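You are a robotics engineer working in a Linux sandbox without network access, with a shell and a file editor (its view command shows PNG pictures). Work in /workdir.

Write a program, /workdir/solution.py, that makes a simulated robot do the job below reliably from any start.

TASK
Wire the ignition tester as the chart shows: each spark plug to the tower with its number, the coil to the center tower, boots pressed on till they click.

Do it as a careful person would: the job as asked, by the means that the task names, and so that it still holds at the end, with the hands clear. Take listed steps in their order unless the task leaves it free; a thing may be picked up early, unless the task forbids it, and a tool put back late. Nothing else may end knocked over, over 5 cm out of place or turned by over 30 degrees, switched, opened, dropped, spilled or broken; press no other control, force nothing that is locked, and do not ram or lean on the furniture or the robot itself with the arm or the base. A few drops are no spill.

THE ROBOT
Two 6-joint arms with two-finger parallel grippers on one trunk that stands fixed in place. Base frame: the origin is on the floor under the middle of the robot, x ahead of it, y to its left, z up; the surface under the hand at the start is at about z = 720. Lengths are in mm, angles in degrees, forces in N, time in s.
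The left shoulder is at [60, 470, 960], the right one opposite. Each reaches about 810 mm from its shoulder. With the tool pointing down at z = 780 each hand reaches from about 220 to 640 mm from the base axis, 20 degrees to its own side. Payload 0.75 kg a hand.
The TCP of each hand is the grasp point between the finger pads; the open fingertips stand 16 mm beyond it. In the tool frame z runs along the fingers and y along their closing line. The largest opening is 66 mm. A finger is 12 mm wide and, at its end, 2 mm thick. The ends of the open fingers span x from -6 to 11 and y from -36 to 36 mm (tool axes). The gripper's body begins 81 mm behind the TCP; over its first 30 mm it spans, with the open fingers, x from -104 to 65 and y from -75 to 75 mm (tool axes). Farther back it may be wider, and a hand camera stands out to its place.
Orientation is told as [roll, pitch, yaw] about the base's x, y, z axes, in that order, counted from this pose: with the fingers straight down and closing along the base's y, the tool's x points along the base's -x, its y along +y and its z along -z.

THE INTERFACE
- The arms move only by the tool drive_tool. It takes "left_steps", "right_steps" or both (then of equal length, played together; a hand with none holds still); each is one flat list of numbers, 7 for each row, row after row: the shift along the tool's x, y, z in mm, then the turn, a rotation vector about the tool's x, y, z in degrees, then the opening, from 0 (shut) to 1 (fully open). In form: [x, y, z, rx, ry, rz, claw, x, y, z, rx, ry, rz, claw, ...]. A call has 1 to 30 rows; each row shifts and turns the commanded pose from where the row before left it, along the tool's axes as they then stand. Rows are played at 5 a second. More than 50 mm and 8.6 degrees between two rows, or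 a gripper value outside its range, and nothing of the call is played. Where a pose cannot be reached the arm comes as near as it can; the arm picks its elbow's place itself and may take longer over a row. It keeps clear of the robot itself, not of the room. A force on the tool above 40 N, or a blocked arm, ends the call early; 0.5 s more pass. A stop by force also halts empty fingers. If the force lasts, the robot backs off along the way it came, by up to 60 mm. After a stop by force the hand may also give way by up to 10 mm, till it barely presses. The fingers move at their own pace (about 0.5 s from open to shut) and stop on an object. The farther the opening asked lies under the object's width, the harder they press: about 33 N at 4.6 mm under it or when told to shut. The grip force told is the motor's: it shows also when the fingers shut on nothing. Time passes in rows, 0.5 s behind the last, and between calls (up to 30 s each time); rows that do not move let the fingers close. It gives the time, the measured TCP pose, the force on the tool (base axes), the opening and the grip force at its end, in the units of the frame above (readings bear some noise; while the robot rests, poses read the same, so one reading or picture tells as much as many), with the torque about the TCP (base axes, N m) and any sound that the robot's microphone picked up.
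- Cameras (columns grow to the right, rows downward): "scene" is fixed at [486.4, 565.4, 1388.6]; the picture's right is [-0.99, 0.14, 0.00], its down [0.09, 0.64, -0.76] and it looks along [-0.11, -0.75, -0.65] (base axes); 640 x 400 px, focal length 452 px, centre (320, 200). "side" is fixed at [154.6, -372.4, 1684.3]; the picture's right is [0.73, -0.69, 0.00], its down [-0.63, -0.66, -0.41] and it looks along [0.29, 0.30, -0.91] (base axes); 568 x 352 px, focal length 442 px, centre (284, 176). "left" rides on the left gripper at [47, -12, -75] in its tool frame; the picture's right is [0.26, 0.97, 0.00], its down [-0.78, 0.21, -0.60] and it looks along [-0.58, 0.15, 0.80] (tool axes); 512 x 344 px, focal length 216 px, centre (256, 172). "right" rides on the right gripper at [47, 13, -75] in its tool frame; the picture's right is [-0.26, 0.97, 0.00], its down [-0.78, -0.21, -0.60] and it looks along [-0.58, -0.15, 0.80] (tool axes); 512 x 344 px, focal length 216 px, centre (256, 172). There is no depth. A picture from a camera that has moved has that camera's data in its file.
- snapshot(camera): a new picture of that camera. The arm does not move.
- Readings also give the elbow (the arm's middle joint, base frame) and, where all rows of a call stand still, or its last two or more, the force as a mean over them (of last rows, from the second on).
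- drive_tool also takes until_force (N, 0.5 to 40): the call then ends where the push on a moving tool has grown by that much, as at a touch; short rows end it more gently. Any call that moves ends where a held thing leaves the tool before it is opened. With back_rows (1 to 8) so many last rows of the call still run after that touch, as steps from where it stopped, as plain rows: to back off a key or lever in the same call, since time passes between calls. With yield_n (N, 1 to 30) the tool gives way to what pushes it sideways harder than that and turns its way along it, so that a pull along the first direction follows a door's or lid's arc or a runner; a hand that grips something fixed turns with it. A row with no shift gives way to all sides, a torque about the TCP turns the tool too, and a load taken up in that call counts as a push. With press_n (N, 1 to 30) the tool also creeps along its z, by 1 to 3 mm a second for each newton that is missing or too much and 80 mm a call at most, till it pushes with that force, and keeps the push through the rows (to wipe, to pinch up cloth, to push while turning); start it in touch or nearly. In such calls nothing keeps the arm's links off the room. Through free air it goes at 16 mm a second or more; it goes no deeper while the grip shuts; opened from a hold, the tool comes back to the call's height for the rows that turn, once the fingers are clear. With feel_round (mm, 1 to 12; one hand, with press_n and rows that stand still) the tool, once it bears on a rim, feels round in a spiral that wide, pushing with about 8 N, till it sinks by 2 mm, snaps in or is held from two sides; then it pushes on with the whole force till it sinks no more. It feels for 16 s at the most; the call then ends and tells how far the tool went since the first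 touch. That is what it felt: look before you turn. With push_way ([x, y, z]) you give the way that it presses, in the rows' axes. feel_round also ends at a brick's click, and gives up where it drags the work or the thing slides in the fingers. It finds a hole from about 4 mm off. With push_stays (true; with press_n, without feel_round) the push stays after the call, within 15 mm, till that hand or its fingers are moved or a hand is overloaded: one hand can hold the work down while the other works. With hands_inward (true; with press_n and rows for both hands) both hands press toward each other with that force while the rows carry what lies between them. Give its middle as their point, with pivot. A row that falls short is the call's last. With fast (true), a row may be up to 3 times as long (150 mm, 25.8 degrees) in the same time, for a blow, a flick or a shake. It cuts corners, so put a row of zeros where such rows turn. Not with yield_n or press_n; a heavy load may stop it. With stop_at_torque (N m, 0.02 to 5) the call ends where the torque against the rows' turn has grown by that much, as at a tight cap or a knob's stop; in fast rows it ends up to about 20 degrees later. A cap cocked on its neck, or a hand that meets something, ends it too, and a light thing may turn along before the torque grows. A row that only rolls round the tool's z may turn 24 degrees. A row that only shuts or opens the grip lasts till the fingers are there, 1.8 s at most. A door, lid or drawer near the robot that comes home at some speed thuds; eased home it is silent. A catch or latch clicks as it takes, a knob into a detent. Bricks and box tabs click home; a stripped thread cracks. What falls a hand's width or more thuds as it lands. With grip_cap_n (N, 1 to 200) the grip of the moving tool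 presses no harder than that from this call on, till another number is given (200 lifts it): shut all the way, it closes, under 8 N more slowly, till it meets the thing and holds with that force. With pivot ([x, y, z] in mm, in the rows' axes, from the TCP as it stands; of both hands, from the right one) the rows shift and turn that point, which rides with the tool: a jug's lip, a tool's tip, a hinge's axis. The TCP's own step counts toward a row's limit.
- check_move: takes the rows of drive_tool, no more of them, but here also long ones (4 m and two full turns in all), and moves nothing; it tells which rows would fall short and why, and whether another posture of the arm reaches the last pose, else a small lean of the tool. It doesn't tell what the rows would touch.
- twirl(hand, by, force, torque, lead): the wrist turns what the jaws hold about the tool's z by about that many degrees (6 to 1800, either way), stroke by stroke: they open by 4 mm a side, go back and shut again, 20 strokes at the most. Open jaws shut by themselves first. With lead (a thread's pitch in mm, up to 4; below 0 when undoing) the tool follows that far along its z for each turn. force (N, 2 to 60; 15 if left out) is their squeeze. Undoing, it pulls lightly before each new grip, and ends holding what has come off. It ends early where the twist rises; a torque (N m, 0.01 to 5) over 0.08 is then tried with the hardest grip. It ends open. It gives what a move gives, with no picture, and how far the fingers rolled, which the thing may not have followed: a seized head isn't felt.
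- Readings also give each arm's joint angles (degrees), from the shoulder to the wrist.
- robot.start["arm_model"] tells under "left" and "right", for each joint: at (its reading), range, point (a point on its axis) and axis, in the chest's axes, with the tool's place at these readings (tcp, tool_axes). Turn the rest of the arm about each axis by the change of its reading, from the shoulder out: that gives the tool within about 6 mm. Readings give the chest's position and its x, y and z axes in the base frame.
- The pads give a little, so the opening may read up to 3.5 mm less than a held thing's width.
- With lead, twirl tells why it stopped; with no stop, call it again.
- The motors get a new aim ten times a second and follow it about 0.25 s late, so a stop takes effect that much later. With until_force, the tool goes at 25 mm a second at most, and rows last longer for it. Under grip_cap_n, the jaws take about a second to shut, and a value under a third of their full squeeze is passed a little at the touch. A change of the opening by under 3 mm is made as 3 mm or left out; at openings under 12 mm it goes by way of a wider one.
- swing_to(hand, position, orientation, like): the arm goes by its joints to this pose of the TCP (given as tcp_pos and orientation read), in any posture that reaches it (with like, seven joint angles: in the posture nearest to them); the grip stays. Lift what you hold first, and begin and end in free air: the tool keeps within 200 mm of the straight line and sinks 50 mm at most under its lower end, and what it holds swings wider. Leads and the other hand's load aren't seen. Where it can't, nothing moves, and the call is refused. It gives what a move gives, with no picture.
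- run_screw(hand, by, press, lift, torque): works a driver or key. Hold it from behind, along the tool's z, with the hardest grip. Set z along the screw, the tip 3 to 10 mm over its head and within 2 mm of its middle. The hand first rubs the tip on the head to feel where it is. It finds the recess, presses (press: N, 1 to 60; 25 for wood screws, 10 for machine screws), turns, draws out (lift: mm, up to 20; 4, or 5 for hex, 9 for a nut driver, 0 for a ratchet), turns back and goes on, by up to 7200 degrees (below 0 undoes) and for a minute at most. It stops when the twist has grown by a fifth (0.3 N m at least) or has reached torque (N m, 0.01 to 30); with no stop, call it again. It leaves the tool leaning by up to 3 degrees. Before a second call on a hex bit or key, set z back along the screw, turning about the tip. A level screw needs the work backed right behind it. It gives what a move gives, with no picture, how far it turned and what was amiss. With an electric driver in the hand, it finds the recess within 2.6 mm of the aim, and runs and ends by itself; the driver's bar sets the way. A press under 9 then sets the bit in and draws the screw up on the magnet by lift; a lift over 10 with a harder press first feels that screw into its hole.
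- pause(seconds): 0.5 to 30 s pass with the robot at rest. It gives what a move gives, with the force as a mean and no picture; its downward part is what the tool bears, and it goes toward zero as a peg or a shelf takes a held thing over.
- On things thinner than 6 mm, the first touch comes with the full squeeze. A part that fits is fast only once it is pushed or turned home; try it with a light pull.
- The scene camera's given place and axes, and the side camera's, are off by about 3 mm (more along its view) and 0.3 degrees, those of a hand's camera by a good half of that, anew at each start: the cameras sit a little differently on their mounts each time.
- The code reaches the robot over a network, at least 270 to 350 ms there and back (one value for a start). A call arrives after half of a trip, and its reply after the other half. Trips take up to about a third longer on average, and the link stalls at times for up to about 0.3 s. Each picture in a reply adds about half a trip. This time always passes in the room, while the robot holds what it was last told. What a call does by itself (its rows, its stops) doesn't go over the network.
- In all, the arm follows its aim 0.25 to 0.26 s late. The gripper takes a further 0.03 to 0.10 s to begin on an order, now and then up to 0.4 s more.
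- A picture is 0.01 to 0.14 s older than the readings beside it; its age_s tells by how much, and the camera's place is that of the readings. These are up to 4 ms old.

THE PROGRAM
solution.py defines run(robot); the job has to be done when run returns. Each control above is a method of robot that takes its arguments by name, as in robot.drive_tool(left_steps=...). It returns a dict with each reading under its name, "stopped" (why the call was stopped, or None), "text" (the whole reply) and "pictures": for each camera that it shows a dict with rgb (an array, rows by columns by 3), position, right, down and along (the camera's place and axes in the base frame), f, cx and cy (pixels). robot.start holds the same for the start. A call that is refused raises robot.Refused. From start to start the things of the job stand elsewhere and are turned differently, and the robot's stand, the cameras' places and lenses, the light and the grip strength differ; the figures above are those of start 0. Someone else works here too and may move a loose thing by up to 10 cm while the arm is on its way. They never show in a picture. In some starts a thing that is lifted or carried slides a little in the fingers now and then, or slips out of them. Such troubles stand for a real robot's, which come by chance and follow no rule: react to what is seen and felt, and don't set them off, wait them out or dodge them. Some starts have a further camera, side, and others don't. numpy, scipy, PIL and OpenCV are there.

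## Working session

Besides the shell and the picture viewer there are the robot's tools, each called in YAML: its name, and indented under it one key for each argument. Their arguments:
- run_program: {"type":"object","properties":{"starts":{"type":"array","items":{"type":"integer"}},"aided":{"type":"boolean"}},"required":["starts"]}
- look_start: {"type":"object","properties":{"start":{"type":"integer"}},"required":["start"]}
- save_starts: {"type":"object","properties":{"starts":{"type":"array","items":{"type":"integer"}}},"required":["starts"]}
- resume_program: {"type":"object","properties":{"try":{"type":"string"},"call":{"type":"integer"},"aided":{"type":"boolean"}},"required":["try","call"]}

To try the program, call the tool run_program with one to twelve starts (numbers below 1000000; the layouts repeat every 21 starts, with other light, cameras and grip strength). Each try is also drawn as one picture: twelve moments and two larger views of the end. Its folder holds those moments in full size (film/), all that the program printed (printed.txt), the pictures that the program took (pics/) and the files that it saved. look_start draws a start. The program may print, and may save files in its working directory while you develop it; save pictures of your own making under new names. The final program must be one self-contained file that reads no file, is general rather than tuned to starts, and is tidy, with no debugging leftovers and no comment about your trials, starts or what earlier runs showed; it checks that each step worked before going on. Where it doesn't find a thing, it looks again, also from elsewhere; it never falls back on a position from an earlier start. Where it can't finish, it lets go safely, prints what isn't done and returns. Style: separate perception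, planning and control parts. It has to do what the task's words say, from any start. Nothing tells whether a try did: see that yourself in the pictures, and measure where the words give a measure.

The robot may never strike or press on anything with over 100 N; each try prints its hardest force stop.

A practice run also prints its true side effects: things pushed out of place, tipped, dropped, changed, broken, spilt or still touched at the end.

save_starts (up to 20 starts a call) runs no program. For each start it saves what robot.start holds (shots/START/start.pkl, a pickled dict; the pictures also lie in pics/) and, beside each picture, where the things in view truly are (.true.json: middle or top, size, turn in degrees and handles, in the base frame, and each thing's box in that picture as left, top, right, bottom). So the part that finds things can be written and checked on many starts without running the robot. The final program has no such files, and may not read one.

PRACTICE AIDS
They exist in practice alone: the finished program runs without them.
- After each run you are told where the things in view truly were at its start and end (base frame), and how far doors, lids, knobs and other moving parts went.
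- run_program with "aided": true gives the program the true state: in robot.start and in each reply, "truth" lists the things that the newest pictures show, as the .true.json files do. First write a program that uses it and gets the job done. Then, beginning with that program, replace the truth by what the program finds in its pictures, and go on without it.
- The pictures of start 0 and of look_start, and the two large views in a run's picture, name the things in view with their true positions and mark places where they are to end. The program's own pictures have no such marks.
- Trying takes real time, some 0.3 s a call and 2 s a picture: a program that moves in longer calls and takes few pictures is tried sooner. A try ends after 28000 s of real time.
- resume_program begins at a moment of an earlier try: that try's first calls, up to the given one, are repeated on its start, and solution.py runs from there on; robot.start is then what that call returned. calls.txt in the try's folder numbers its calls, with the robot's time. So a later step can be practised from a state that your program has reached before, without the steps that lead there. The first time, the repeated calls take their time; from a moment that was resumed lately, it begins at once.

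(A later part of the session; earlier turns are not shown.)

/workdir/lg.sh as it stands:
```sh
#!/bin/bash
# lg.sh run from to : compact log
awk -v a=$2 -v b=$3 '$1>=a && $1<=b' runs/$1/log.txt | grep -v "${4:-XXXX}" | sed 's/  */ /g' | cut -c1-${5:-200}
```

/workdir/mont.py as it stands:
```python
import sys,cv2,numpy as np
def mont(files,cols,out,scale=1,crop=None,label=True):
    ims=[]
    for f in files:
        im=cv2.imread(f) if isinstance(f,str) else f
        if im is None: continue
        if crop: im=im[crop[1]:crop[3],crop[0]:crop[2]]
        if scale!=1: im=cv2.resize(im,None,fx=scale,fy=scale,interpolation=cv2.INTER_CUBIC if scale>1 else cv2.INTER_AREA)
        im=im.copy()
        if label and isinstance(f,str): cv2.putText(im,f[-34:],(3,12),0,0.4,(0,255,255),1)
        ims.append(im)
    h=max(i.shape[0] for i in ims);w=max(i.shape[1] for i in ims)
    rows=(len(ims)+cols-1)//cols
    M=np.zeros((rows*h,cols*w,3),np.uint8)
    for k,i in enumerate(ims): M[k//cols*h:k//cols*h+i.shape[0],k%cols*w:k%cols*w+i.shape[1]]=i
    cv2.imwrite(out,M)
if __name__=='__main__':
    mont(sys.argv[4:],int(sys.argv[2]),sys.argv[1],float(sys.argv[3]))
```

View /workdir/v/m.png

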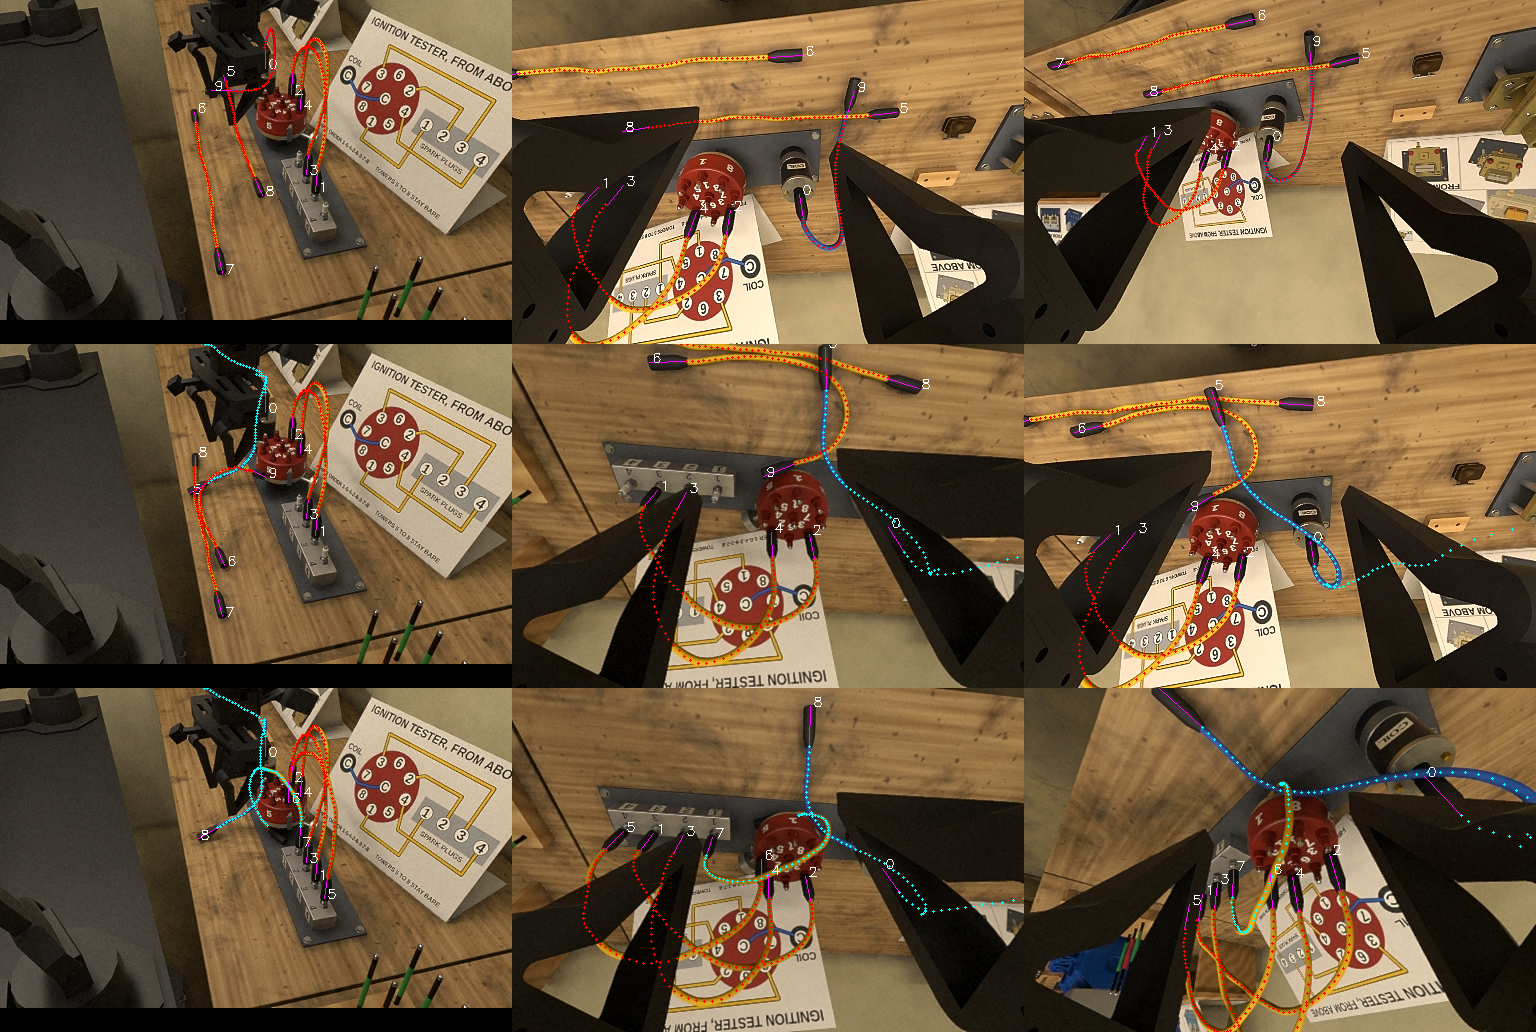

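```bash
cd /workdir && cat t32.py; grep -hE "offer|meeting" runs/01[678]*/log.txt | cut -c1-120; for r in runs/01[5678]*; do echo -n "$r: "; grep "plan center" $r/log.txt | awk '{print $5,$(NF-6),$(NF-5),$(NF-4)}' | tr '\n' ';'; echo; done; cat src/d_vision.py src/c_models.py
```

```text
from offl import *
from lay import arms
import devlog
S=load('015_start15',1);V,seated=rebuild(S);sv=Survey(V,seated);blue=[b for b in sv.boots if b.colour=='blue'][0]
r=rig_of('015_start15',5)
print([(k,len(b.path)) for k,b in r.seated.items()],len(blue.path))
r.loose=[b for b in r.loose if b.colour=='yellow']+[blue];r.seated['coil']=blue.mate
for s in map(int,sys.argv[1:]):
    r.hands=[FH(n,c,q) for n,(c,q) in zip(('right','left'),arms(s))]
    st=Strategy(r,'center tower','coil');t=time.time();p=st.choose();print(s,p and (p.kind,p.hand.side,round(p.cost,1)),'%.1fs'%(time.time()-t))
70 meeting 2.08 [-146.7  142.9  206. ] [-8.5  3.9 -3.5] 1.69
75 offer 0.95 [[-0.   0.1  1. ]
69 meeting 2.2 [-183.4   82.2  174.1] [-4.6 -1.1 -8.8] 1.38
72 offer 0.62 [[-0.1  0.1  1. ]
69 meeting 2.34 [-187.    77.8  174.2] [-4.7 -1.  -8.8] 1.48
72 offer 0.61 [[ -0.1   0.2   1. ]
1125 meeting 2.12 [-163.4  108.   139.9] [-3.2  6.5 -6.9] 1.47
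1136 offer 0.98 [ 0. -0.  1.] [-3.7  0.   2.8]
378 meeting 3.31 [-199.1   99.1  180.8] [-9.4  0.8 -3.3] 1.52
381 offer 0.73 [-0.   0.1  1. ] [ 3.2 -6.6  0.9]
390 meeting 3.8 [-130.5   52.4  164.3] [-8.7 -1.4 -4.7] 1.52
393 offer 0.81 [-0.1  0.1  1. ] [ 5.4 -7.8 -2.6]
956 meeting 5.05 [-148.3  -98.6   98.6] [ 0.7  4.1 -9.1] 3.44
964 offer 0.51 [ 0.1 -0.   1. ] [-4.6  1.4  1.5]
327 meeting 5.91 [-130.2  -72.4  142.5] [-3.3  2.4 -9.1] 5.88
333 offer 0.89 [0. 0. 1.] [-2.8 -8.   2.3]
396 meeting 3.72 [-155.    69.3  215.1] [-8.5 -1.8 -4.9] 1.47
398 offer 0.53 [-0.2  0.3  0.9] [ 18.2 -24.    7. ]
485 meeting 2.25 [-181.2   60.4  194.4] [-6.8 -4.4 -5.9] 2.2
488 offer 0.39 [-0.   0.1  1. ] [ 4.8 -5.9 -7.9]
505 meeting 1.87 [-154.4   33.4  187.7] [-6.5 -3.2 -6.9] 1.45
508 offer 0.52 [-0.  0.  1.] [  4.2  -4.7 -11.1]
runs/015_start0: left 245. 9.] 11.33;left -125.1 9. ];left [-156. 206. 13.];
runs/015_start1: left 245. 9.] 11.83;right -245. 9. ];left 46.4 9. ];left 213. 9.] 22.7;
runs/015_start13: left 265. 9.] 10.69;
runs/015_start15: left -71.3 9. ];left 101. 9. ];left 192. 9. ];left 140.5 9. ];right -36.2 9. ];left 137.7 9. ];left -32.2 9. ];
runs/015_start2: left 165.6 9. ];left [-110.8 68.9 9.;left 89. 9.] 12.28;left [-157.5 96.3 9.;right [-147. 127. 26.];left [-166.3 162. 9.;left 65.2 9. ];right [-179.8 -66. 9.;
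runs/015_start8: left 245. 9.] 11.14;left -20.5 9. ];left 56. 9.] 20.22;
runs/016_start12: left both hands 6.73;
runs/016_start15: left both hands 7.23;
runs/016_start16: left both hands 7.51;
runs/017_start13: left 9.] direct 5.41;
runs/017_start15: left both hands 8.57;
runs/017_start16: left both hands 8.91;
runs/017_start2: left 9.] direct 8.39;
runs/017_start20: left 9.] direct 7.57;
runs/017_start9: left 9.] direct 3.82;
runs/018_start14: left 9.] direct 7.9;
runs/018_start23: left 9.] direct 9.61;
runs/018_start30: left 9.] direct 4.72;
runs/018_start34: left 9.] direct 5.29;
runs/018_start37: left both hands 8.56;
runs/018_start6: left both hands 11.73;
from b_shapes import *  # DEV


class Picture:
    """One picture with its pinhole model. A camera pose has the axes right, down, along."""

    def __init__(self, data):
        self.rgb = np.asarray(data["rgb"], np.float32)
        self.height, self.width = self.rgb.shape[:2]
        self.focal, self.centre = data["f"], np.array([data["cx"], data["cy"]]) - 0.5
        axes = np.array([data["right"], data["down"], data["along"]]).T
        self.told = pose(Rotation.from_matrix(axes).as_matrix(), data["position"])
        self.camera = self.told
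        smooth = cv2.GaussianBlur(self.rgb, (0, 0), 0.6)
        red, green, blue = np.moveaxis(np.log(smooth + 8), 2, 0)
        self.red = np.clip((red - green - 0.42) / 0.38, 0, 1)
        self.linear = cv2.GaussianBlur((self.rgb / 255) ** 2.2, (0, 0), 0.6)
        self.tones = np.dstack([(red + green + blue) / 3, 1.5 * (red - green), 1.5 * (green - blue)])

    def project(self, points, camera):
        local = (np.asarray(points, float) - camera[:3, 3]) @ camera[:3, :3]
        return local[..., :2] / np.maximum(local[..., 2:], 1e-3) * self.focal + self.centre

    def rays(self, pixels, camera):
        flat = (np.asarray(pixels, float) - self.centre) / self.focal
        return unit(np.concatenate([flat, np.ones(flat.shape[:-1] + (1,))], -1) @ camera[:3, :3].T)

    def shows(self, points, camera, border=3):
        pixels = self.project(points, camera)
        ahead = (np.asarray(points, float) - camera[:3, 3]) @ camera[:3, 2] > 15
        return ahead & np.all((pixels > border) & (pixels < [self.width - 1 - border, self.height - 1 - border]), -1)

    @staticmethod
    def read(image, pixels):
        pixels = np.asarray(pixels, np.float32)
        if not pixels.size:
            return np.zeros(pixels.shape[:-1] + image.shape[2:], np.float32)
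        grid = pixels.reshape(len(pixels), -1, 2)
        values = cv2.remap(image, grid[..., 0], grid[..., 1], cv2.INTER_LINEAR, borderMode=cv2.BORDER_REPLICATE)
        return values.reshape(pixels.shape[:-1] + image.shape[2:])


def first_hits(parts, picture, camera, pixels):
    """For each pixel the index of the nearest part (-1 for none) and its distance."""
    rays, eye = picture.rays(pixels, camera), camera[:3, 3]
    index, depth = np.full(len(pixels), -1), np.full(len(pixels), np.inf)
    columns, rows = np.ascontiguousarray(pixels.T)
    for k, part in enumerate(parts):
        if ((part.corners - eye) @ camera[:3, 2]).max() < 5:
            continue
        corners = picture.project(part.corners, camera)
        (left, top), (right, bottom) = corners.min(0), corners.max(0)
        near = np.flatnonzero((columns >= left) & (columns <= right) & (rows >= top) & (rows <= bottom))
        if len(near):
            t = part.depth_along(eye, rays[near])
            nearer = t < depth[near]
            index[near[nearer]], depth[near[nearer]] = k, t[nearer]
    return index, depth


class Outline:
    """Points on the visible edges of some parts, with their outward directions in the picture."""

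    def __init__(self, parts, screens, picture, camera, spacing=3.0):
        eye, found = camera[:3, 3], []
        for k, part in enumerate(parts):
            front = (part.normals @ eye > part.offsets)[part.faces]
            rim = front[:, 0] != front[:, 1]
            chosen = np.flatnonzero(rim | (front[:, 0] & part.sharp))
            found.append(np.c_[part.corners[part.edges[chosen]].reshape(-1, 6), [k] * len(chosen), rim[chosen], chosen])
        found = np.vstack(found)
        a, b = found[:, :3], found[:, 3:6]
        length = norm(np.cross(b - a, unit((a + b) / 2 - eye))) / norm((a + b) / 2 - eye) * picture.focal
        total = np.cumsum(length)
        marks = np.arange(spacing / 2, total[-1], spacing)
        edge = np.searchsorted(total, marks)
        share = 1 - (total[edge] - marks) / length[edge]
        points = a[edge] + (b - a)[edge] * share[:, None]
        seen = picture.shows(points, camera)
        edge, points, share = edge[seen], points[seen], share[seen]
        owner, rim = found[edge, 6].astype(int), found[edge, 7] > 0
        pixels = picture.project(points, camera)
        along = unit(picture.project(points + unit(b - a)[edge] * 0.2, camera) - pixels)
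        normals = np.c_[along[:, 1], -along[:, 0]]
        middles = picture.project(np.array([part.corners.mean(0) for part in parts]), camera)
        normals *= np.sign(np.sum((pixels - middles[owner]) * normals, 1))[:, None]
        everything = list(parts) + list(screens)
        hits, depths = first_hits(everything, picture, camera, np.r_[pixels - 0.3 * normals, pixels + 2 * normals])
        looks = np.array([part.look for part in everything] + ["none"])
        count, distance = len(pixels), norm(points - eye)
        inner, outer = looks[hits[:count]], looks[hits[count:]]
        step = depths[count:] - distance
        keep = (hits[:count] == owner) & (inner != "screen") & (outer != "screen") & (step > -3)
        keep &= (inner != outer) | (rim & (step > 8) & (inner != "dark")) | (~rim & (inner == "block"))
        self.points, self.normals = points[keep], normals[keep]
        self.inner, self.outer = inner[keep], outer[keep]
        self.debug = np.c_[owner, found[edge, 8], share][keep]  # DEV

    def thinned(self, most):
        few, every = copy.copy(self), int(np.ceil(len(self.points) / most))
        few.points, few.normals = self.points[::every], self.normals[::every]
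        few.inner, few.outer = self.inner[::every], self.outer[::every]
        return few

    def contrast(self, picture, pixels, blur=1):
        """How much each of the pixels (points x places x 2) looks like its point's edge: 0 to 1."""
        tones = picture.tones if blur == 1 else cv2.GaussianBlur(picture.tones, (0, 0), 0.6 * blur)
        n = self.normals[:, None] * blur
        t = n[..., ::-1] * [1, -1]
        inside, outside = pixels - 0.8 * n, pixels + 0.8 * n
        across = picture.read(tones, outside) - picture.read(tones, inside)
        along = picture.read(tones, pixels + 0.8 * t) - picture.read(tones, pixels - 0.8 * t)
        strength = np.maximum(norm(across) - 1.5 * norm(along), 0)
        score = strength / (strength + 0.15)
        red_in, red_out = (picture.read(picture.red, pixels + side * (1 + 1 / blur) * n) for side in (-1, 1))
        is_red, on_red = (self.inner == "red")[:, None], (self.outer == "red")[:, None]
        hue = np.where(is_red, 0.15 + 0.85 * red_in, 1 - 0.7 * red_in)
        hue *= np.where(on_red, 0.15 + 0.85 * red_out, 1 - 0.5 * red_out)
        return score * np.where((self.inner == "dark")[:, None], np.where(across[..., 0] < 0, 0.1, 1), hue)

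    def match(self, picture, pixels, reach):
        """For each point the offset along its normal of the likeliest edge, and that edge's contrast."""
        steps = np.arange(-reach - 1.25, reach + 1.3, 0.5)
        n = self.normals[:, None]
        line = pixels[:, None] + steps[None, :, None] * n
        profile = sum(picture.read(picture.linear, line + side * n[..., ::-1] * [1, -1]) for side in (-0.8, 0, 0.8))
        slope = norm(profile[:, 3:] - profile[:, :-3])
        a, b, c = slope[:, :-2], slope[:, 1:-1], slope[:, 2:]
        offsets = (steps[2:-3] + 0.25) + np.clip(0.25 * (a - c) / np.minimum(a - 2 * b + c, -1e-9), -0.3, 0.3)
        score = self.contrast(picture, pixels[:, None] + offsets[..., None] * n) * ((b >= a) & (b >= c))
        best = (score * np.exp(-0.5 * (offsets / (0.7 * reach)) ** 2)).argmax(1)
        rows = np.arange(len(best))
        return offsets[rows, best], np.where(score[rows, best] > 0.12, score[rows, best], 0)


class Fit:
    """Aligns the outline of some parts with a picture.

    view(x) is the camera's pose among the parts for the unknowns x, each of which is expected to lie
    within about -1 to 1. Blinds are parts fixed to the camera that hide what is behind them.
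    """

    EDGE_NOISE = 1.5

    def __init__(self, picture, parts, view, unknowns, blinds=(), tries=8):
        self.picture, self.parts, self.view, self.blinds = picture, parts, view, blinds
        self.x = np.zeros(unknowns)
        self.information = np.zeros((unknowns, unknowns))
        self.quality, self.count = 0.0, 0
        outline = self._outline(self.x)
        if len(outline.points) >= 12:
            guesses = [self._refine(outline, x, (6, 4, 2.5)) for x in self._search(outline, tries)]
            self.x = max(guesses, key=lambda x: self._merit(outline, x))
            for reach in (4, 2):
                outline = self._outline(self.x)
                if len(outline.points) >= 12:
                    self.x = self._refine(outline, self.x, (reach, 2))
                    offsets, scores = outline.match(picture, picture.project(outline.points, view(self.x)), 2)
                    agree = (scores > 0.2) & (np.abs(offsets) < 1)
                    self.quality, self.count = agree.mean(), agree.sum()
        self.outline, self.camera = outline, view(self.x)

    def _outline(self, x):
        camera = self.view(x)
        return Outline(self.parts, [part.placed(camera) for part in self.blinds], self.picture, camera)

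    def _linearise(self, points, x):
        pixels = self.picture.project(points, self.view(x))
        slopes = [self.picture.project(points, self.view(x + 0.01 * e)) - pixels for e in np.eye(len(x))]
        return pixels, np.stack(slopes, 2) / 0.01

    def _search(self, outline, tries):
        """Starting values: the best of many draws, judged on a blurred picture."""
        few = outline.thinned(160)
        pixels, slopes = self._linearise(few.points, self.x)
        metric = np.einsum("pik,pil->kl", slopes, slopes) / len(pixels)
        wander = np.sqrt(np.trace(metric))
        if wander < 1.5:
            return [self.x]
        random = np.random.default_rng(0)
        draws = random.normal(size=(int(np.clip(wander ** 2 * 12, 200, 3000)), len(self.x))) * 1.3
        for blur, scatter in ((3, 0.35), (2, 0.15), (1.5, 0)):
            contrast = few.contrast(self.picture, pixels[:, None] + np.einsum("pik,dk->pdi", slopes, draws), blur)
            merit = contrast.mean(0) - 0.003 * np.sum(draws ** 2, 1)
            best = []
            while len(best) < (tries if scatter == 0 else 3 * tries) and merit.max() > -np.inf:
                best.append(draws[merit.argmax()])
                apart = draws - best[-1]
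                merit[np.einsum("dk,kl,dl->d", apart, metric, apart) < (1.2 * blur) ** 2] = -np.inf
            draws = np.vstack([best] + [x + scatter * random.normal(size=(40, len(x))) for x in best])
        return [self.x] + best

    def _refine(self, outline, x, reaches):
        for reach in reaches:
            pixels, slopes = self._linearise(outline.points, x)
            offsets, scores = outline.match(self.picture, pixels, reach)
            rows, step = np.einsum("pi,pik->pk", outline.normals, slopes), np.zeros(len(x))
            for _ in range(5):
                weights = scores / (1 + ((offsets - rows @ step) / (0.35 * reach)) ** 2) ** 2 / self.EDGE_NOISE ** 2
                self.information = rows.T @ (rows * weights[:, None])
                step = np.linalg.solve(self.information + np.eye(len(x)), rows.T @ (weights * offsets) - x)
            x = x + step
        return x

    def _merit(self, outline, x):
        offsets, scores = outline.match(self.picture, self.picture.project(outline.points, self.view(x)), 2)
        return np.mean(scores * np.exp(-0.5 * offsets ** 2)) - 0.003 * x @ x
from b_shapes import *  # DEV

# The bench frame has its origin on the table under the middle of the distributor cap,
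# x toward the chart, y toward the coil and z up.

FIRING_ORDER = "15426378"
TOWER_TIP, PLUG_TIP = 136.0, 83.0
POST_TIPS = {"tower " + name: np.r_[-44 * bearing(45 * k)[:2], TOWER_TIP] for k, name in enumerate(FIRING_ORDER)}
POST_TIPS["center tower"] = np.array([0.0, 0.0, TOWER_TIP])
POST_TIPS.update({f"plug {k + 1}": np.array([0.0, -129.5 - 50 * k, PLUG_TIP]) for k in range(4)})
CHART = {"coil": "center tower", **{f"plug {k}": f"tower {k}" for k in "1234"}}
COIL_MOUTH = np.array([0.0, 150.0, 119.0])
PLATE_TOP, TABLE_EDGE = 6.0, -230.0

BOOT_LENGTH, BOOT_RADIUS, CABLE_RADIUS = 52.0, 9.0, 4.0
BOOT_PROFILE = [(0.5, 8.87), (37, 8.87), (BOOT_LENGTH, 5.0)]


def boot_frame(mouth, way):
    """The frame of a boot: its origin is the middle of its mouth, and its z runs back toward the cable."""
    z = -unit(way)
    x = unit(np.cross(EX if abs(z[0]) < 0.9 else EY, z))
    return pose(np.stack([x, np.cross(z, x), z], 1), mouth)


def boot_parts(frame=np.eye(4), look="dark"):
    return [part.placed(frame) for part in lathe((0, 0), BOOT_PROFILE, look)]


def tester_parts():
    parts = [box((-55, 69.5), (-334, 205), (0, PLATE_TOP), "plate"),
             box((-30, 15), (-306, -102), (PLATE_TOP, 40.6), "block")]
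    parts += lathe((0, 0), [(68.8, 58.8), (103, 56.2), (108, 50.4)], "red", 40)
    parts += lathe((0, 0), [(PLATE_TOP, 30), (62, 45), (62, 58), (68.8, 58)], "screen")
    parts += [rod((25, -27, 50), (45, -50, 50), 6), rod((45, -50, 50), (62, -69, 50), 21)]
    parts += lathe(COIL_MOUTH[:2], [(PLATE_TOP, 27), (110.6, 27)], "coil", 24)
    for name, (x, y, z) in POST_TIPS.items():
        if "plug" in name:
            parts.append(box((-30.3, -30), (y - 11, y + 11), (12, 36.3), "label"))
            parts += lathe((x, y), [(40.6, 8.4), (49, 8.4), (49, 7.4), (55, 7.4)], "steel", 12)
            parts += lathe((x, y), [(55, 5.5), (62.5, 5.5), (62.5, 5), (75.3, 5), (77.3, 3.8)], "china", 12)
        else:
            parts += lathe((x, y), [(108, 8.4), (115, 7.4), (115, 4.9), (130, 4.9)], "red", 12)
        parts += lathe((x, y), [(z - 6, 3.25), (z - 1.2, 3.25), (z, 2)], "steel", 12)
    return parts + boot_parts(boot_frame(COIL_MOUTH, -EZ))


def finger_parts(opening, look="screen"):
    """The two fingers in the tool frame."""
    parts = []
    for side in (-1, 1):
        place = lambda ring: np.array(ring, float) * [1, side, 1] + [0, side * opening / 2, 0]
        parts.append(Part(place([[9, 0, 17.5], [9, 2.5, 17.5], [2, 2.5, 12.5], [2, 0, 12.5]]),
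                          place([[24.5, 3, -52], [24.5, 36, -52], [-22, 36, -62], [-22, 0, -62]]), look))
        knuckle = [[26 + 7 * np.cos(a), 0, -53 + 7 * np.sin(a)] for a in np.arange(10) * np.pi / 5]
        parts.append(Part(place(np.add(knuckle, [0, 4, 0])), place(np.add(knuckle, [0, 37, 0])), look))
        parts.append(Part(place([[26, 3, -55], [26, 39, -55], [-22, 39, -58], [-22, 0, -58]]),
                          place([[12, 0, -73], [12, 39, -73], [-22, 39, -73], [-22, 0, -73]]), look))
    return parts


def wrist_parts(look="screen"):
    """The gripper behind its fingers, in the tool frame: rail, camera, motor and the bracket on its back."""
    return [box((-23, 23), (-75, 75), (-102, -72), look), box((23, 62), (-25, 25), (-90, -68), look),
            box((-40, 26), (-27, 27), (-200, -102), look), box((-114, -40), (-23, 23), (-134, -90), look)]


def rod(start, end, radius, look="screen"):
    frame = boot_frame(start, np.subtract(start, end))
    return lathe((0, 0), [(0, radius), (norm(np.subtract(end, start)), radius)], look, 8)[0].placed(frame)


def pad_parts(opening):
    return [box((-6, 6), sorted((side * opening / 2, side * (opening / 2 + 2.5))), (-10, 16), "screen")
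            for side in (-1, 1)]
```

```bash
cd /workdir && export OMP_NUM_THREADS=1 OPENBLAS_NUM_THREADS=1 && ./lg.sh 018_start6 944 1200 "look\|path\| pr \| al \|down\|plug [234] y\|tower [234] y" 200 | head -50; python sv.py 3 018_start6:12:s,0,2 018_start6:13:s,0,1,2,3,5
```

```text
944 boot 0 coil b [ 0. 150. 145.] [ -0. -0. -10.] 1.0 mate - 8.11 -0.51
944 boot 7 b [-187. 17. 16.] [-9.2 -2.3 -3.2] 0.99 mate - 0.0 0.87
944 boot 8 y [-185. -198. 13.] [ 4.1 -9.1 0.6] 0.96 mate 9 10.24 0.83
944 boot 9 y [-62. -32. 72.] [ 3.6 -7.7 5.4] 0.82 mate 8 10.24 0.83
944 seatings [1.5 1.4 1.3 1.3] []
944 option direct right [-185. -198. 13.] 2.21 grasp 0.22 66 32.0 1 32.0 rel 0.73
944 plan plug 1 right [-185. -198. 13.] direct 2.21 [-187.6 -192.4 12.3]
956 closer 0.97 [-0.1 2.1 -1.7] 0.9
964 width 17.2
971 ! ["right hand out of reach, approached as far as the arm can: row 19 (row 19: the arm can't take that pose from this posture; short by 4.0 mm and 1.0 degrees)"]
975 seating 18.93 1.28 [ 41.6 22.5 128.9 40.5 -46.4 -15.4]
975 hold [25.9 -0.6 21.2] 67.78 0.84
979 hold [25.9 -0.6 21.1] 67.78 0.94
1007 ! ['heard: snap']
1046 boot 0 coil b [ 0. 150. 145.] [ -0. -0. -10.] 1.0 mate - 8.11 -0.55
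1046 boot 7 plug 1 y [ 0. -130. 86.] [ -0. -0. -10.] 1.0 mate - 0.0 0.78
1046 boot 8 b [-172. 13. 18.] [-9.1 -1. -4. ] 0.97 mate - 0.0 0.82
1046 LOOK AGAIN tower 1 0
1098 boot 0 coil b [ 0. 150. 145.] [ -0. -0. -10.] 1.0 mate - 8.11 -0.68
1098 boot 7 plug 1 y [ 0. -130. 86.] [ -0. -0. -10.] 1.0 mate - 0.0 0.8
1098 boot 8 b [-172. 13. 18.] [-9.1 -0.9 -4. ] 0.98 mate - 0.0 0.8
1098 boot 9 b [42. 54. 16.] [ 9.4 -1.2 -3.1] 0.81 mate - 0.0 0.59
1098 LOOK AGAIN tower 1 0
1180 boot 0 coil b [ 0. 150. 145.] [ -0. -0. -10.] 1.0 mate - 8.11 -0.77
1180 boot 7 plug 1 y [ 0. -130. 86.] [ -0. -0. -10.] 1.0 mate - 0.0 0.76
1180 boot 8 b [-173. 13. 18.] [-9.1 -0.9 -4. ] 0.98 mate - 0.0 0.83
1180 LOOK AGAIN tower 1 0
```

View /workdir/v/m.png

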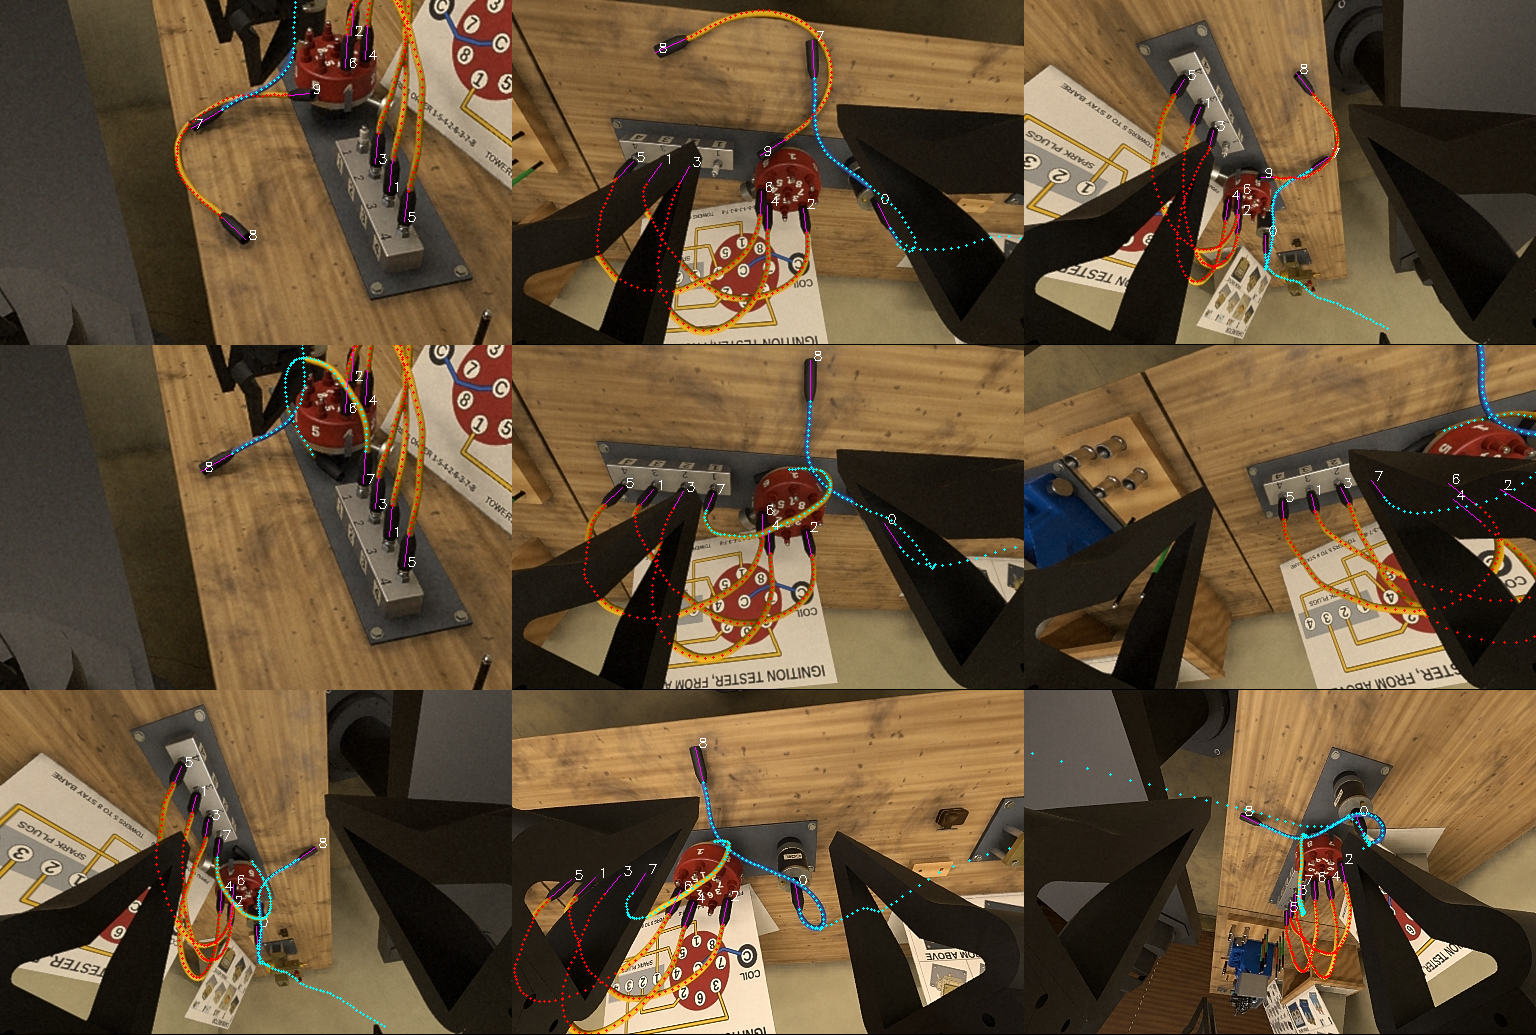

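```bash
cd /workdir && export OMP_NUM_THREADS=1 OPENBLAS_NUM_THREADS=1 && ./lg.sh 018_start6 0 230 "look\|path\| pr \| al \|down\|plug [234] y\|tower [234] y\|coil" 160 | head -60; cat offl.py lay.py
```

```text
0 tester 0.67
34 boot 1 y [-114. 88. 14.] [-0.2 10. -0. ] 0.94 mate 4 11.43 0.97
34 boot 2 y [-201. -305. 9.] [ -0.4 -10. -0. ] 0.94 mate 6 11.47 0.97
34 boot 3 y [-149. -261. 9.] [ -0. -10. -0.] 0.93 mate 7 11.24 0.97
34 boot 4 y [-109. -361. 9.] [ 0.2 -10. -0. ] 0.92 mate 1 11.43 0.97
34 boot 5 y [ -89. -141. 9.] [ 0.7 -10. -0. ] 0.92 mate 8 10.72 0.97
34 boot 6 y [-185. 144. 13.] [ 0.5 9.9 -1.2] 0.9 mate 2 11.47 0.97
34 boot 7 y [-136. 188. 9.] [ 0.7 10. -0. ] 0.89 mate 3 11.24 0.97
34 boot 8 y [-79. 308. 13.] [ 0.8 9.7 -2.1] 0.84 mate 5 10.72 0.97
34 boot 9 b [-100. 247. 24.] [-9.3 0.8 3.5] 0.16 mate 0 0.17 0.79
34 seatings [1.2 1.1 1. 1. ] []
34 option direct right [-149. -261. 9.] 3.66 grasp 0.2 60 32.0 1 32.0 rel 2.46
34 option direct right [-201. -305. 9.] 3.79 grasp 0.2 60 32.0 1 32.0 rel 2.58
34 option direct right [ -89. -141. 9.] 5.35 grasp 1.67 66 32.0 1 32.0 rel 2.64
34 option direct right [-109. -361. 9.] 4.58 grasp 0.25 60 32.0 1 32.0 rel 3.32
34 option direct right [-185. 144. 13.] 25.97 grasp 0.4 60 32.0 1 32.0 rel 24.56
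34 option direct right [-136. 188. 9.] 29.6 grasp 0.41 60 32.0 1 32.0 rel 28.18
34 option direct right [-114. 88. 14.] 38.35 grasp 7.11 66 32.0 1 32.0 rel 30.2
34 plan plug 3 right [-149. -261. 9.] direct 3.66 [-149.1 -254.8 9. ]
47 closer 0.97 [0.3 0.7 0.3] 1.67
54 width 16.4
56 detour [-210. -309.5 83. ] 1.8 5.83 [-109.5 38.9 0. ]
68 ! ['stopped in row 18 (right hand): the force on the tool passed its limit at 62 N (the readings are from after the stop); the commanded pose is now the meas
71 seating -27.56 0.81 [ 41.7 24.5 119.4 100.1 -64.4 -37.1]
71 hold [14.1 -0.8 33.5] 33.37 0.84
74 seating -51.56 3.78 [ 33.3 24. 102.6 139.7 -65.1 -58.6]
74 hold [13.8 -0.6 33.6] 32.81 0.88
78 hold [13.8 -0.7 33.4] 32.76 0.88
94 ! ['heard: snap']
135 boot 2 y [-201. -305. 9.] [ -0.3 -10. -0. ] 0.95 mate 6 11.22 0.97
135 boot 3 y [ -90. -141. 9.] [ 0.3 -10. -0. ] 0.95 mate 8 11.26 0.95
135 boot 4 y [-111. 88. 13.] [ 0.6 9.9 -1.1] 0.94 mate 5 11.16 0.96
135 boot 5 y [-110. -361. 9.] [ 0.4 -10. -0. ] 0.93 mate 4 11.16 0.96
135 boot 6 y [-185. 144. 9.] [ 0.6 10. -0. ] 0.93 mate 2 11.22 0.97
135 boot 7 y [-47. 122. 40.] [-0.4 5.3 -8.5] 0.92 mate 1 15.6 0.95
135 boot 8 y [-79. 309. 13.] [ 0.5 9.8 -1.9] 0.9 mate 3 11.26 0.95
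135 boot 9 b [-99. 249. 9.] [-9.9 1.1 0. ] 0.65 mate 0 10.99 0.78
135 seatings [2.5 3.6 7.6] [3.6 2.3 4.1 9.1]
135 option direct right [-47. 122. 40.] 3.76 grasp 0.39 48 32.0 1 32.0 rel 0.83
135 option direct left [-47. 122. 40.] 3.44 grasp 0.33 54 32.0 1 32.0 rel 0.83
135 plan tower 3 left [-47. 122. 40.] direct 3.44 [-46.5 118.6 45.5]
147 closer 0.48 [2. 8. 5.6] 13.56
155 width 16.0
162 seating -23.33 2.18 [ 54. 53. 48.7 -38.6 32.1 41. ]
162 hold [28.6 1.4 17.9] 62.79 0.9
165 seating -23.21 4.47 [ 54.3 53. 55.7 -63.6 22.6 67.4]
165 hold [28.8 1.3 17. ] 64.3 0.9
169 hold [29. 1.2 16.7] 65.0 0.9
183 ! ['heard: snap']
221 boot 3 y [-202. -306. 9.] [ -0.1 -10. -0. ] 0.94 mate 7 11.6 0.97
221 boot 4 y [-112. 87. 13.] [-0.1 10. 0.9] 0.94 mate 5 11.08 0.99
221 boot 5 y [-109. -361. 9.] [ 0.4 -10. -0. ] 0.93 mate 4 11.08 0.99
221 boot 6 y [ -90. -140. 9.] [ 0.3 -10. -0. ] 0.92 mate 8 11.22 0.95
221 boot 7 y [-185. 144. 9.] [ 0.7 10. -0. ] 0.91 mate 3 11.6 0.97
221 boot 8 y [-80. 308. 13.] [ 0.5 9.8 -1.9] 0.89 mate 6 11.22 0.95
221 boot 9 b [-96. 249. 9.] [-9.9 1.1 0. ] 0.67 mate 0 11.84 0.81
221 seatings [1.3 1.3 1.2 1.2] []
221 option direct right [ -90. -140. 9.] 4.89 grasp 2.0 66 32.0 1 32.0 rel 1.7
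221 option direct right [-109. -361. 9.] 3.34 grasp 0.26 60 32.0 1 32.0 rel 1.89
221 option direct right [-202. -306. 9.] 3.76 grasp 0.21 60 32.0 1 32.0 rel 2.36
# offl.py run k post anchor : strategy on a saved survey
import os;os.environ['V']='1'
import sys,time
from rs import *
class FH:
    WIDEST=66.;width=66.;held=None
    def __init__(s,side,c,q): s.side,s.calibration,s.joints,s.told_mount=side,c,q,c.told_mount
    tool=property(lambda s:s.calibration.tool(s.joints))
    spheres=Hand.spheres
def rig_of(run,k,drop=()):
    S=load(run,k);V,seated=rebuild(S);sv=Survey(V,seated)
    r=object.__new__(Rig);r.seated={b.post:b for b in seated if b.post not in drop};r.loose=sv.boots
    r.hands=[FH(n,c,q) for n,c,q in zip(('right','left'),S['cal'],S['joints'])];return r
if __name__=='__main__':
    for a in sys.argv[1:]:
        run,k,post,anchor=a.split(':');print('==',a)
        r=rig_of(run,int(k),['tower 1','plug 1','tower 4','plug 4'] if anchor=='coil' else [])
        st=Strategy(r,post,anchor or None);t=time.time();p=st.choose();print(p and (p.kind,p.hand.side,round(p.cost,1)),'%.1fs'%(time.time()-t))
# nominal calibrations of all saved layouts
import pickle,os
from solution import *
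np.set_printoptions(precision=1,suppress=True,linewidth=200)
def benches():
    if not os.path.exists('v/benches.pkl'):
        B={}
        for s in range(20):
            st=pickle.load(open(f'shots/{s}/start.pkl','rb'));B[s]=find_tester(Picture(st['pictures']['scene']))[0]
        pickle.dump(B,open('v/benches.pkl','wb'))
    return pickle.load(open('v/benches.pkl','rb'))
def arms(s):
    st=pickle.load(open(f'shots/{s}/start.pkl','rb'));out=[]
    for side in('right','left'):
        m=ArmModel(st,side);tool=tool_pose(st[side+'_tcp_pos'],st[side+'_orientation'])
        c=Calibration(m,invert(benches()[s]),invert(tool)@Picture(st['pictures'][side]).told)
        q=min(m.inverse(tool_pose([300,.8*m.shoulder[1],1060],[0,0,0])),key=lambda q:abs(q[3]));out.append((c,q))
    return out
```

```bash
cd /workdir && ./lg.sh 018_start6 54 72 "XX" 400; echo; ./lg.sh 018_start37 378 480 "look\| pr \| al " 260; grep -h "stopped\|left the tool" runs/01[5678]*/log.txt | wc -l; grep -c "stopped\|left the tool" runs/01[5678]*/log.txt | grep -v ":0"
```

```text
54 width 16.4
56 detour [-210. -309.5 83. ] 1.8 5.83 [-109.5 38.9 0. ]
56 path 16 0.0 True [41, 28, 116, -23, 58, -21] [41, 9, 131, 14, 30, -17] [46, 17, 131, 157, -90, -7] [45, 27, 116, 159, -98, -9]
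68 ! ['stopped in row 18 (right hand): the force on the tool passed its limit at 62 N (the readings are from after the stop); the commanded pose is now the measured one']
68 path 0 0.0 True [53, 16, 128, 144, -80, -19] [44, 26, 118, 100, -63, -39]
71 seating -27.56 0.81 [ 41.7 24.5 119.4 100.1 -64.4 -37.1]
71 look right False 0.83 15 0.11
71 hold [14.1 -0.8 33.5] 33.37 0.84
71 path 0 0.2 True [42, 24, 119, 100, -64, -37] [35, 25, 100, 141, -65, -61]

379 down [-1.9 2.3 -2. 0.6 0.6 0.1] [-0.9 0.1 4. ]
380 down [0.1 0.8 0.7 0.2 0.1 0.1] [ 2.4 -3.9 3.1]
382 width 5.8
383 path 3 0.0 True [45, 48, 76, -29, 36, -120] [53, 30, 84, -15, 14, -118] [51, 47, 90, 1, -65, -115]
396 meeting 3.72 [-155. 69.3 215.1] [-8.5 -1.8 -4.9] 1.47
396 path 0 0.0 True [21, -19, 110, 0, 89, 21] [34, 31, 66, 30, 88, 1]
398 offer 0.53 [-0.2 0.3 0.9] [ 18.2 -24. 7. ]
402 path 46 0.0 True [34, 31, 66, 30, 88, 1] [32, 27, 78, 42, 89, -13] [24, 45, 75, 73, 100, -49] [24, 53, 70, 84, 101, -57]
405 closer 0.0 [ 0.3 0.8 -8.2] 1.61
407 down [ 2.4 16. 4.9 -0.1 0. -0.1] [-13.9 -8.2 4.6]
408 down [0.2 6.7 3. 0. 0. 0.1] [-14.8 -8.7 3.9]
410 down [-0.4 0.1 1.1 0. 0.1 -0. ] [-14.9 -8.8 4.2]
410 down [-0.4 0.1 1.1 0. 0.1 -0. ] [-14.9 -8.8 4.2]
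411 width 16.3
415 path 0 0.0 True [51, 44, 102, 1, -73, -115] [21, -19, 110, 0, 89, 21]
421 path 2 0.0 True [27, 55, 64, 86, 99, -53] [32, 39, 82, 91, 84, -59] [49, 38, 56, 132, -70, -98] [46, 41, 67, 128, -62, -89]
430 seating -20.36 1.49 [ 47.1 41.4 66.4 128.1 -62.4 -88.7]
430 hold [17.1 -1. 33.3] 35.91 0.75
430 path 0 0.0 True [47, 41, 66, 128, -62, -89] [43, 41, 61, 144, -65, -102]
433 seating -20.34 1.49 [ 43.8 41.3 61. 144. -64.8 -101. ]
433 hold [17.1 -1.2 33.4] 36.07 0.6
437 hold [16.7 -1.2 34.5] 34.43 0.56
457 ! ['heard: snap']
462 ! ['stopped in row 3 (right hand): the force on the tool passed its limit at 40 N (the readings are from after the stop); the commanded pose is now the measured one']
462 path 1 0.2 True [44, 44, 64, 146, -64, -102] [55, 35, 70, 140, -67, -90] [38, 19, 73, -1, 88, 20]
464 ! ['stopped in row 3 (right hand): the force on the tool passed its limit at 40 N (the readings are from after the stop); the commanded pose is now the measured one']
464 path 29 0.3 True [46, 44, 65, 145, -62, -104] [53, 19, 74, 122, -49, -87] [12, 1, 97, 0, 82, 14]
465 ! ['stopped in row 3 (right hand): the force on the tool passed its limit at 40 N (the readings are from after the stop); the commanded pose is now the measured one']
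465 path 16 0.0 True [46, 44, 66, 141, -59, -102] [50, 19, 97, 106, -41, -79] [6, -15, 116, 36, 55, -98] [-6, -1, 92, 10, 89, -94]
467 ! ['stopped in row 3 (right hand): the force on the tool passed its limit at 40 N (the readings are from after the stop); the commanded pose is now the measured one']
467 path 33 0.3 True [46, 42, 72, 136, -55, -100] [58, 20, 86, 118, -45, -53] [43, -21, 89, 5, 91, 41] [21, -19, 110, 0, 89, 21]
469 ! ['stopped in row 3 (right hand): the force on the tool passed its limit at 40 N (the readings are from after the stop); the commanded pose is now the measured one']
470 ! ['stopped in row 4 (right hand): the force on the tool passed its limit at 40 N (the readings are from after the stop); the commanded pose is now the measured one']
470 path 8 0.0 True [47, 42, 73, 134, -54, -99] [53, 24, 86, 130, -54, -92] [43, -12, 99, 22, 54, 12] [21, -19, 110, 0, 89, 21]
472 ! ['stopped in row 3 (right hand): the force on the tool passed its limit at 40 N (the readings are from after the stop); the commanded pose is now the measured one']
473 ! ['stopped in row 3 (right hand): the force on the tool passed its limit at 45 N (the readings are from after the stop); the commanded pose is now the measured one']
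473 path 36 0.4 True [47, 40, 77, 132, -52, -100] [50, 20, 100, 99, -31, -89] [51, -18, 102, 22, 53, 36] [21, -19, 110, 0, 89, 21]
474 ! ['stopped in row 3 (right hand): the force on the tool passed its limit at 40 N (the readings are from after the stop); the commanded pose is now the measured one']
476 ! ['stopped in row 3 (right hand): the force on the tool passed its limit at 40 N (the readings are from after the stop); the commanded pose is now the measured one']
476 path 2 0.0 True [47, 38, 82, 126, -46, -100] [55, 0, 89, 134, -37, -110] [55, -22, 77, 2, 120, 52] [21, -19, 110, 0, 89, 21]
37
runs/015_start0/log.txt:4
runs/015_start1/log.txt:2
runs/015_start15/log.txt:1
runs/015_start2/log.txt:19
runs/018_start37/log.txt:10
runs/018_start6/log.txt:1
```

```bash
cd /workdir && awk '{print}' runs/018_start6/calls.txt | sed -n '1,3p'; grep -nE "t ?=? ?(5[6-9]|6[0-9])\b" runs/018_start6/calls.txt | head; awk '$0 ~ / (5[5-9]|6[0-9])\./' runs/018_start6/calls.txt | cut -c1-150 | head; awk '$0 ~ / 4(5[7-9]|6[0-5])\./' runs/018_start37/calls.txt | cut -c1-150 | head -20; cat build.py devlog.py
```

```text
1 0.2 s snapshot
2 0.8 s snapshot
3 1.5 s snapshot
29 56.0 s drive_tool
30 63.3 s drive_tool
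31 67.7 s drive_tool
240 458.1 s drive_tool
241 460.3 s drive_tool
242 461.9 s drive_tool
243 463.8 s drive_tool
244 465.3 s drive_tool
import glob,re,sys
final='final' in sys.argv
out=[]
for f in sorted(glob.glob('/workdir/src/*.py')):
    ls=[l for l in open(f).read().split('\n') if not (l.endswith('# DEV') and (final or re.match(r'from [a-z]_\w+ import \*',l)))]
    out.append('\n'.join(ls).strip('\n'))
open('/workdir/solution.py','w').write('\n\n\n'.join(out)+'\n')
import os,pickle,time,numpy as np
np.set_printoptions(precision=1,suppress=True,linewidth=220)
F=None;T=[0];N={}
RUN='/runs/' in os.getcwd()
def note(*a):
    global F
    a=[round(float(x),2) if isinstance(x,(float,np.floating)) else x for x in a]
    if not RUN:
        if os.environ.get('V'): print(*a)
        return
    F=F or open('log.txt','w');print('%.0f'%T[0],*a,file=F,flush=True)
def rebuild(name):
    import solution
    return object.__new__(getattr(solution,name))
class P(pickle.Pickler):
    def reducer_override(self,obj):
        if type(obj).__module__=='<run_path>': return rebuild,(type(obj).__name__,),obj.__dict__
        return NotImplemented
def keep(name,obj):
    if RUN:
        N[name]=N.get(name,0)+1
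        with open('%s%02d.pkl'%(name,N[name]),'wb') as f: P(f).dump(obj)
```

```bash
cd /workdir && cat > probe.py <<'E'
def run(robot):
    for k in ("right_tcp_pos","right_orientation","right_force","right_joint angles"): print(k, robot.start.get(k))
    for c in ("scene","side","left","right"):
        try: robot.snapshot(camera=c)
        except Exception as e: pass
E
cp probe.py solution.py
```

```text
(no output)
```

resume_program:
  try: "018_start6"
  call: 31

```text
start 6: the program ran to its end; ended at 70 s after 4 calls; force stops 1, the hardest at 62 N; side effects: ig lead2 b is still touched; ig lead2 is still touched; picture: runs/019_start6/film.png
truly, at the start (base frame, mm): plug lead middle [311.0, -152.0, 725.0]; lead boot middle [344.0, 69.0, 729.0], turned -9.0 degrees; lead boot middle [275.0, -373.0, 729.0], turned -9.0 degrees; plug lead middle [367.0, -114.0, 725.0]; lead boot middle [398.0, 108.0, 729.0], turned -8.0 degrees; lead boot middle [333.0, -336.0, 729.0], turned -8.0 degrees; plug lead middle [384.0, -217.0, 725.0]; lead boot middle [408.0, 6.0, 729.0], turned -6.0 degrees; lead boot middle [361.0, -439.0, 729.0], turned -6.0 degrees; plug lead middle [430.0, 1.0, 727.0]; lead boot middle [469.0, 221.0, 731.0], turned -25.0 degrees; lead boot middle [406.0, -222.0, 729.0], turned -4.0 degrees; coil lead middle [544.0, 120.0, 816.0]; lead boot middle [528.0, 55.0, 865.0], turned -96.0 degrees; lead boot middle [425.0, 163.0, 729.0], turned -98.0 degrees; green-banded pushrod middle [436.0, -575.0, 809.0], turned -96.0 degrees
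truly, at the end (base frame, mm): plug lead middle [311.0, -152.0, 725.0]; lead boot middle [344.0, 69.0, 729.0], turned -9.0 degrees; lead boot middle [275.0, -373.0, 729.0], turned -9.0 degrees; plug lead middle [409.0, -254.0, 896.0]; lead boot middle [497.0, -67.0, 841.0], turned 2.0 degrees; lead boot middle [295.0, -383.0, 853.0], turned 120.0 degrees; plug lead middle [385.0, -217.0, 725.0]; lead boot middle [411.0, 6.0, 729.0], turned -7.0 degrees; lead boot middle [361.0, -439.0, 729.0], turned -6.0 degrees; plug lead middle [434.0, 0.0, 727.0]; lead boot middle [468.0, 221.0, 732.0], turned -21.0 degrees; lead boot middle [406.0, -222.0, 729.0], turned -6.0 degrees; coil lead middle [544.0, 117.0, 816.0]; lead boot middle [528.0, 55.0, 865.0], turned -96.0 degrees; lead boot middle [424.0, 169.0, 729.0], turned -104.0 degrees; solid lifter middle [298.0, -580.0, 763.0], turned -96.0 degrees
right_tcp_pos [280.3, -372.0, 868.6]
right_orientation [9.0, -51.8, -91.0]
right_force [7.6, 11.9, -4.4]
right_joint angles [52.9, 16.0, 0.0, 127.5, 143.7, -80.0, -19.4]
```

```bash
cd /workdir && ls runs/019_start6/pics runs/019_start6/film | tr '\n' ' '; cat mont.py; python -c "
import cv2,glob
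from mont import mont
fs=sorted(glob.glob('runs/019_start6/pics/*.png'))[-4:];print(fs)
mont([cv2.imread(f) for f in fs],2,'v/m.png')"
```

```text
runs/019_start6/film: 00_0s.png 01_5s.png 02_11s.png 03_19s.png 04_25s.png 05_34s.png 06_43s.png 07_49s.png 08_54s.png 09_63s.png 10_68s.png 11_70s.png  runs/019_start6/pics: 042_scene.json 042_scene.png 043_side.json 043_side.png 044_left.json 044_left.png 045_right.json 045_right.png import sys,cv2,numpy as np
def mont(files,cols,out,scale=1,crop=None,label=True):
    ims=[]
    for f in files:
        im=cv2.imread(f) if isinstance(f,str) else f
        if im is None: continue
        if crop: im=im[crop[1]:crop[3],crop[0]:crop[2]]
        if scale!=1: im=cv2.resize(im,None,fx=scale,fy=scale,interpolation=cv2.INTER_CUBIC if scale>1 else cv2.INTER_AREA)
        im=im.copy()
        if label and isinstance(f,str): cv2.putText(im,f[-34:],(3,12),0,0.4,(0,255,255),1)
        ims.append(im)
    h=max(i.shape[0] for i in ims);w=max(i.shape[1] for i in ims)
    rows=(len(ims)+cols-1)//cols
    M=np.zeros((rows*h,cols*w,3),np.uint8)
    for k,i in enumerate(ims): M[k//cols*h:k//cols*h+i.shape[0],k%cols*w:k%cols*w+i.shape[1]]=i
    cv2.imwrite(out,M)
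if __name__=='__main__':
    mont(sys.argv[4:],int(sys.argv[2]),sys.argv[1],float(sys.argv[3]))
['runs/019_start6/pics/042_scene.png', 'runs/019_start6/pics/043_side.png', 'runs/019_start6/pics/044_left.png', 'runs/019_start6/pics/045_right.png']
```

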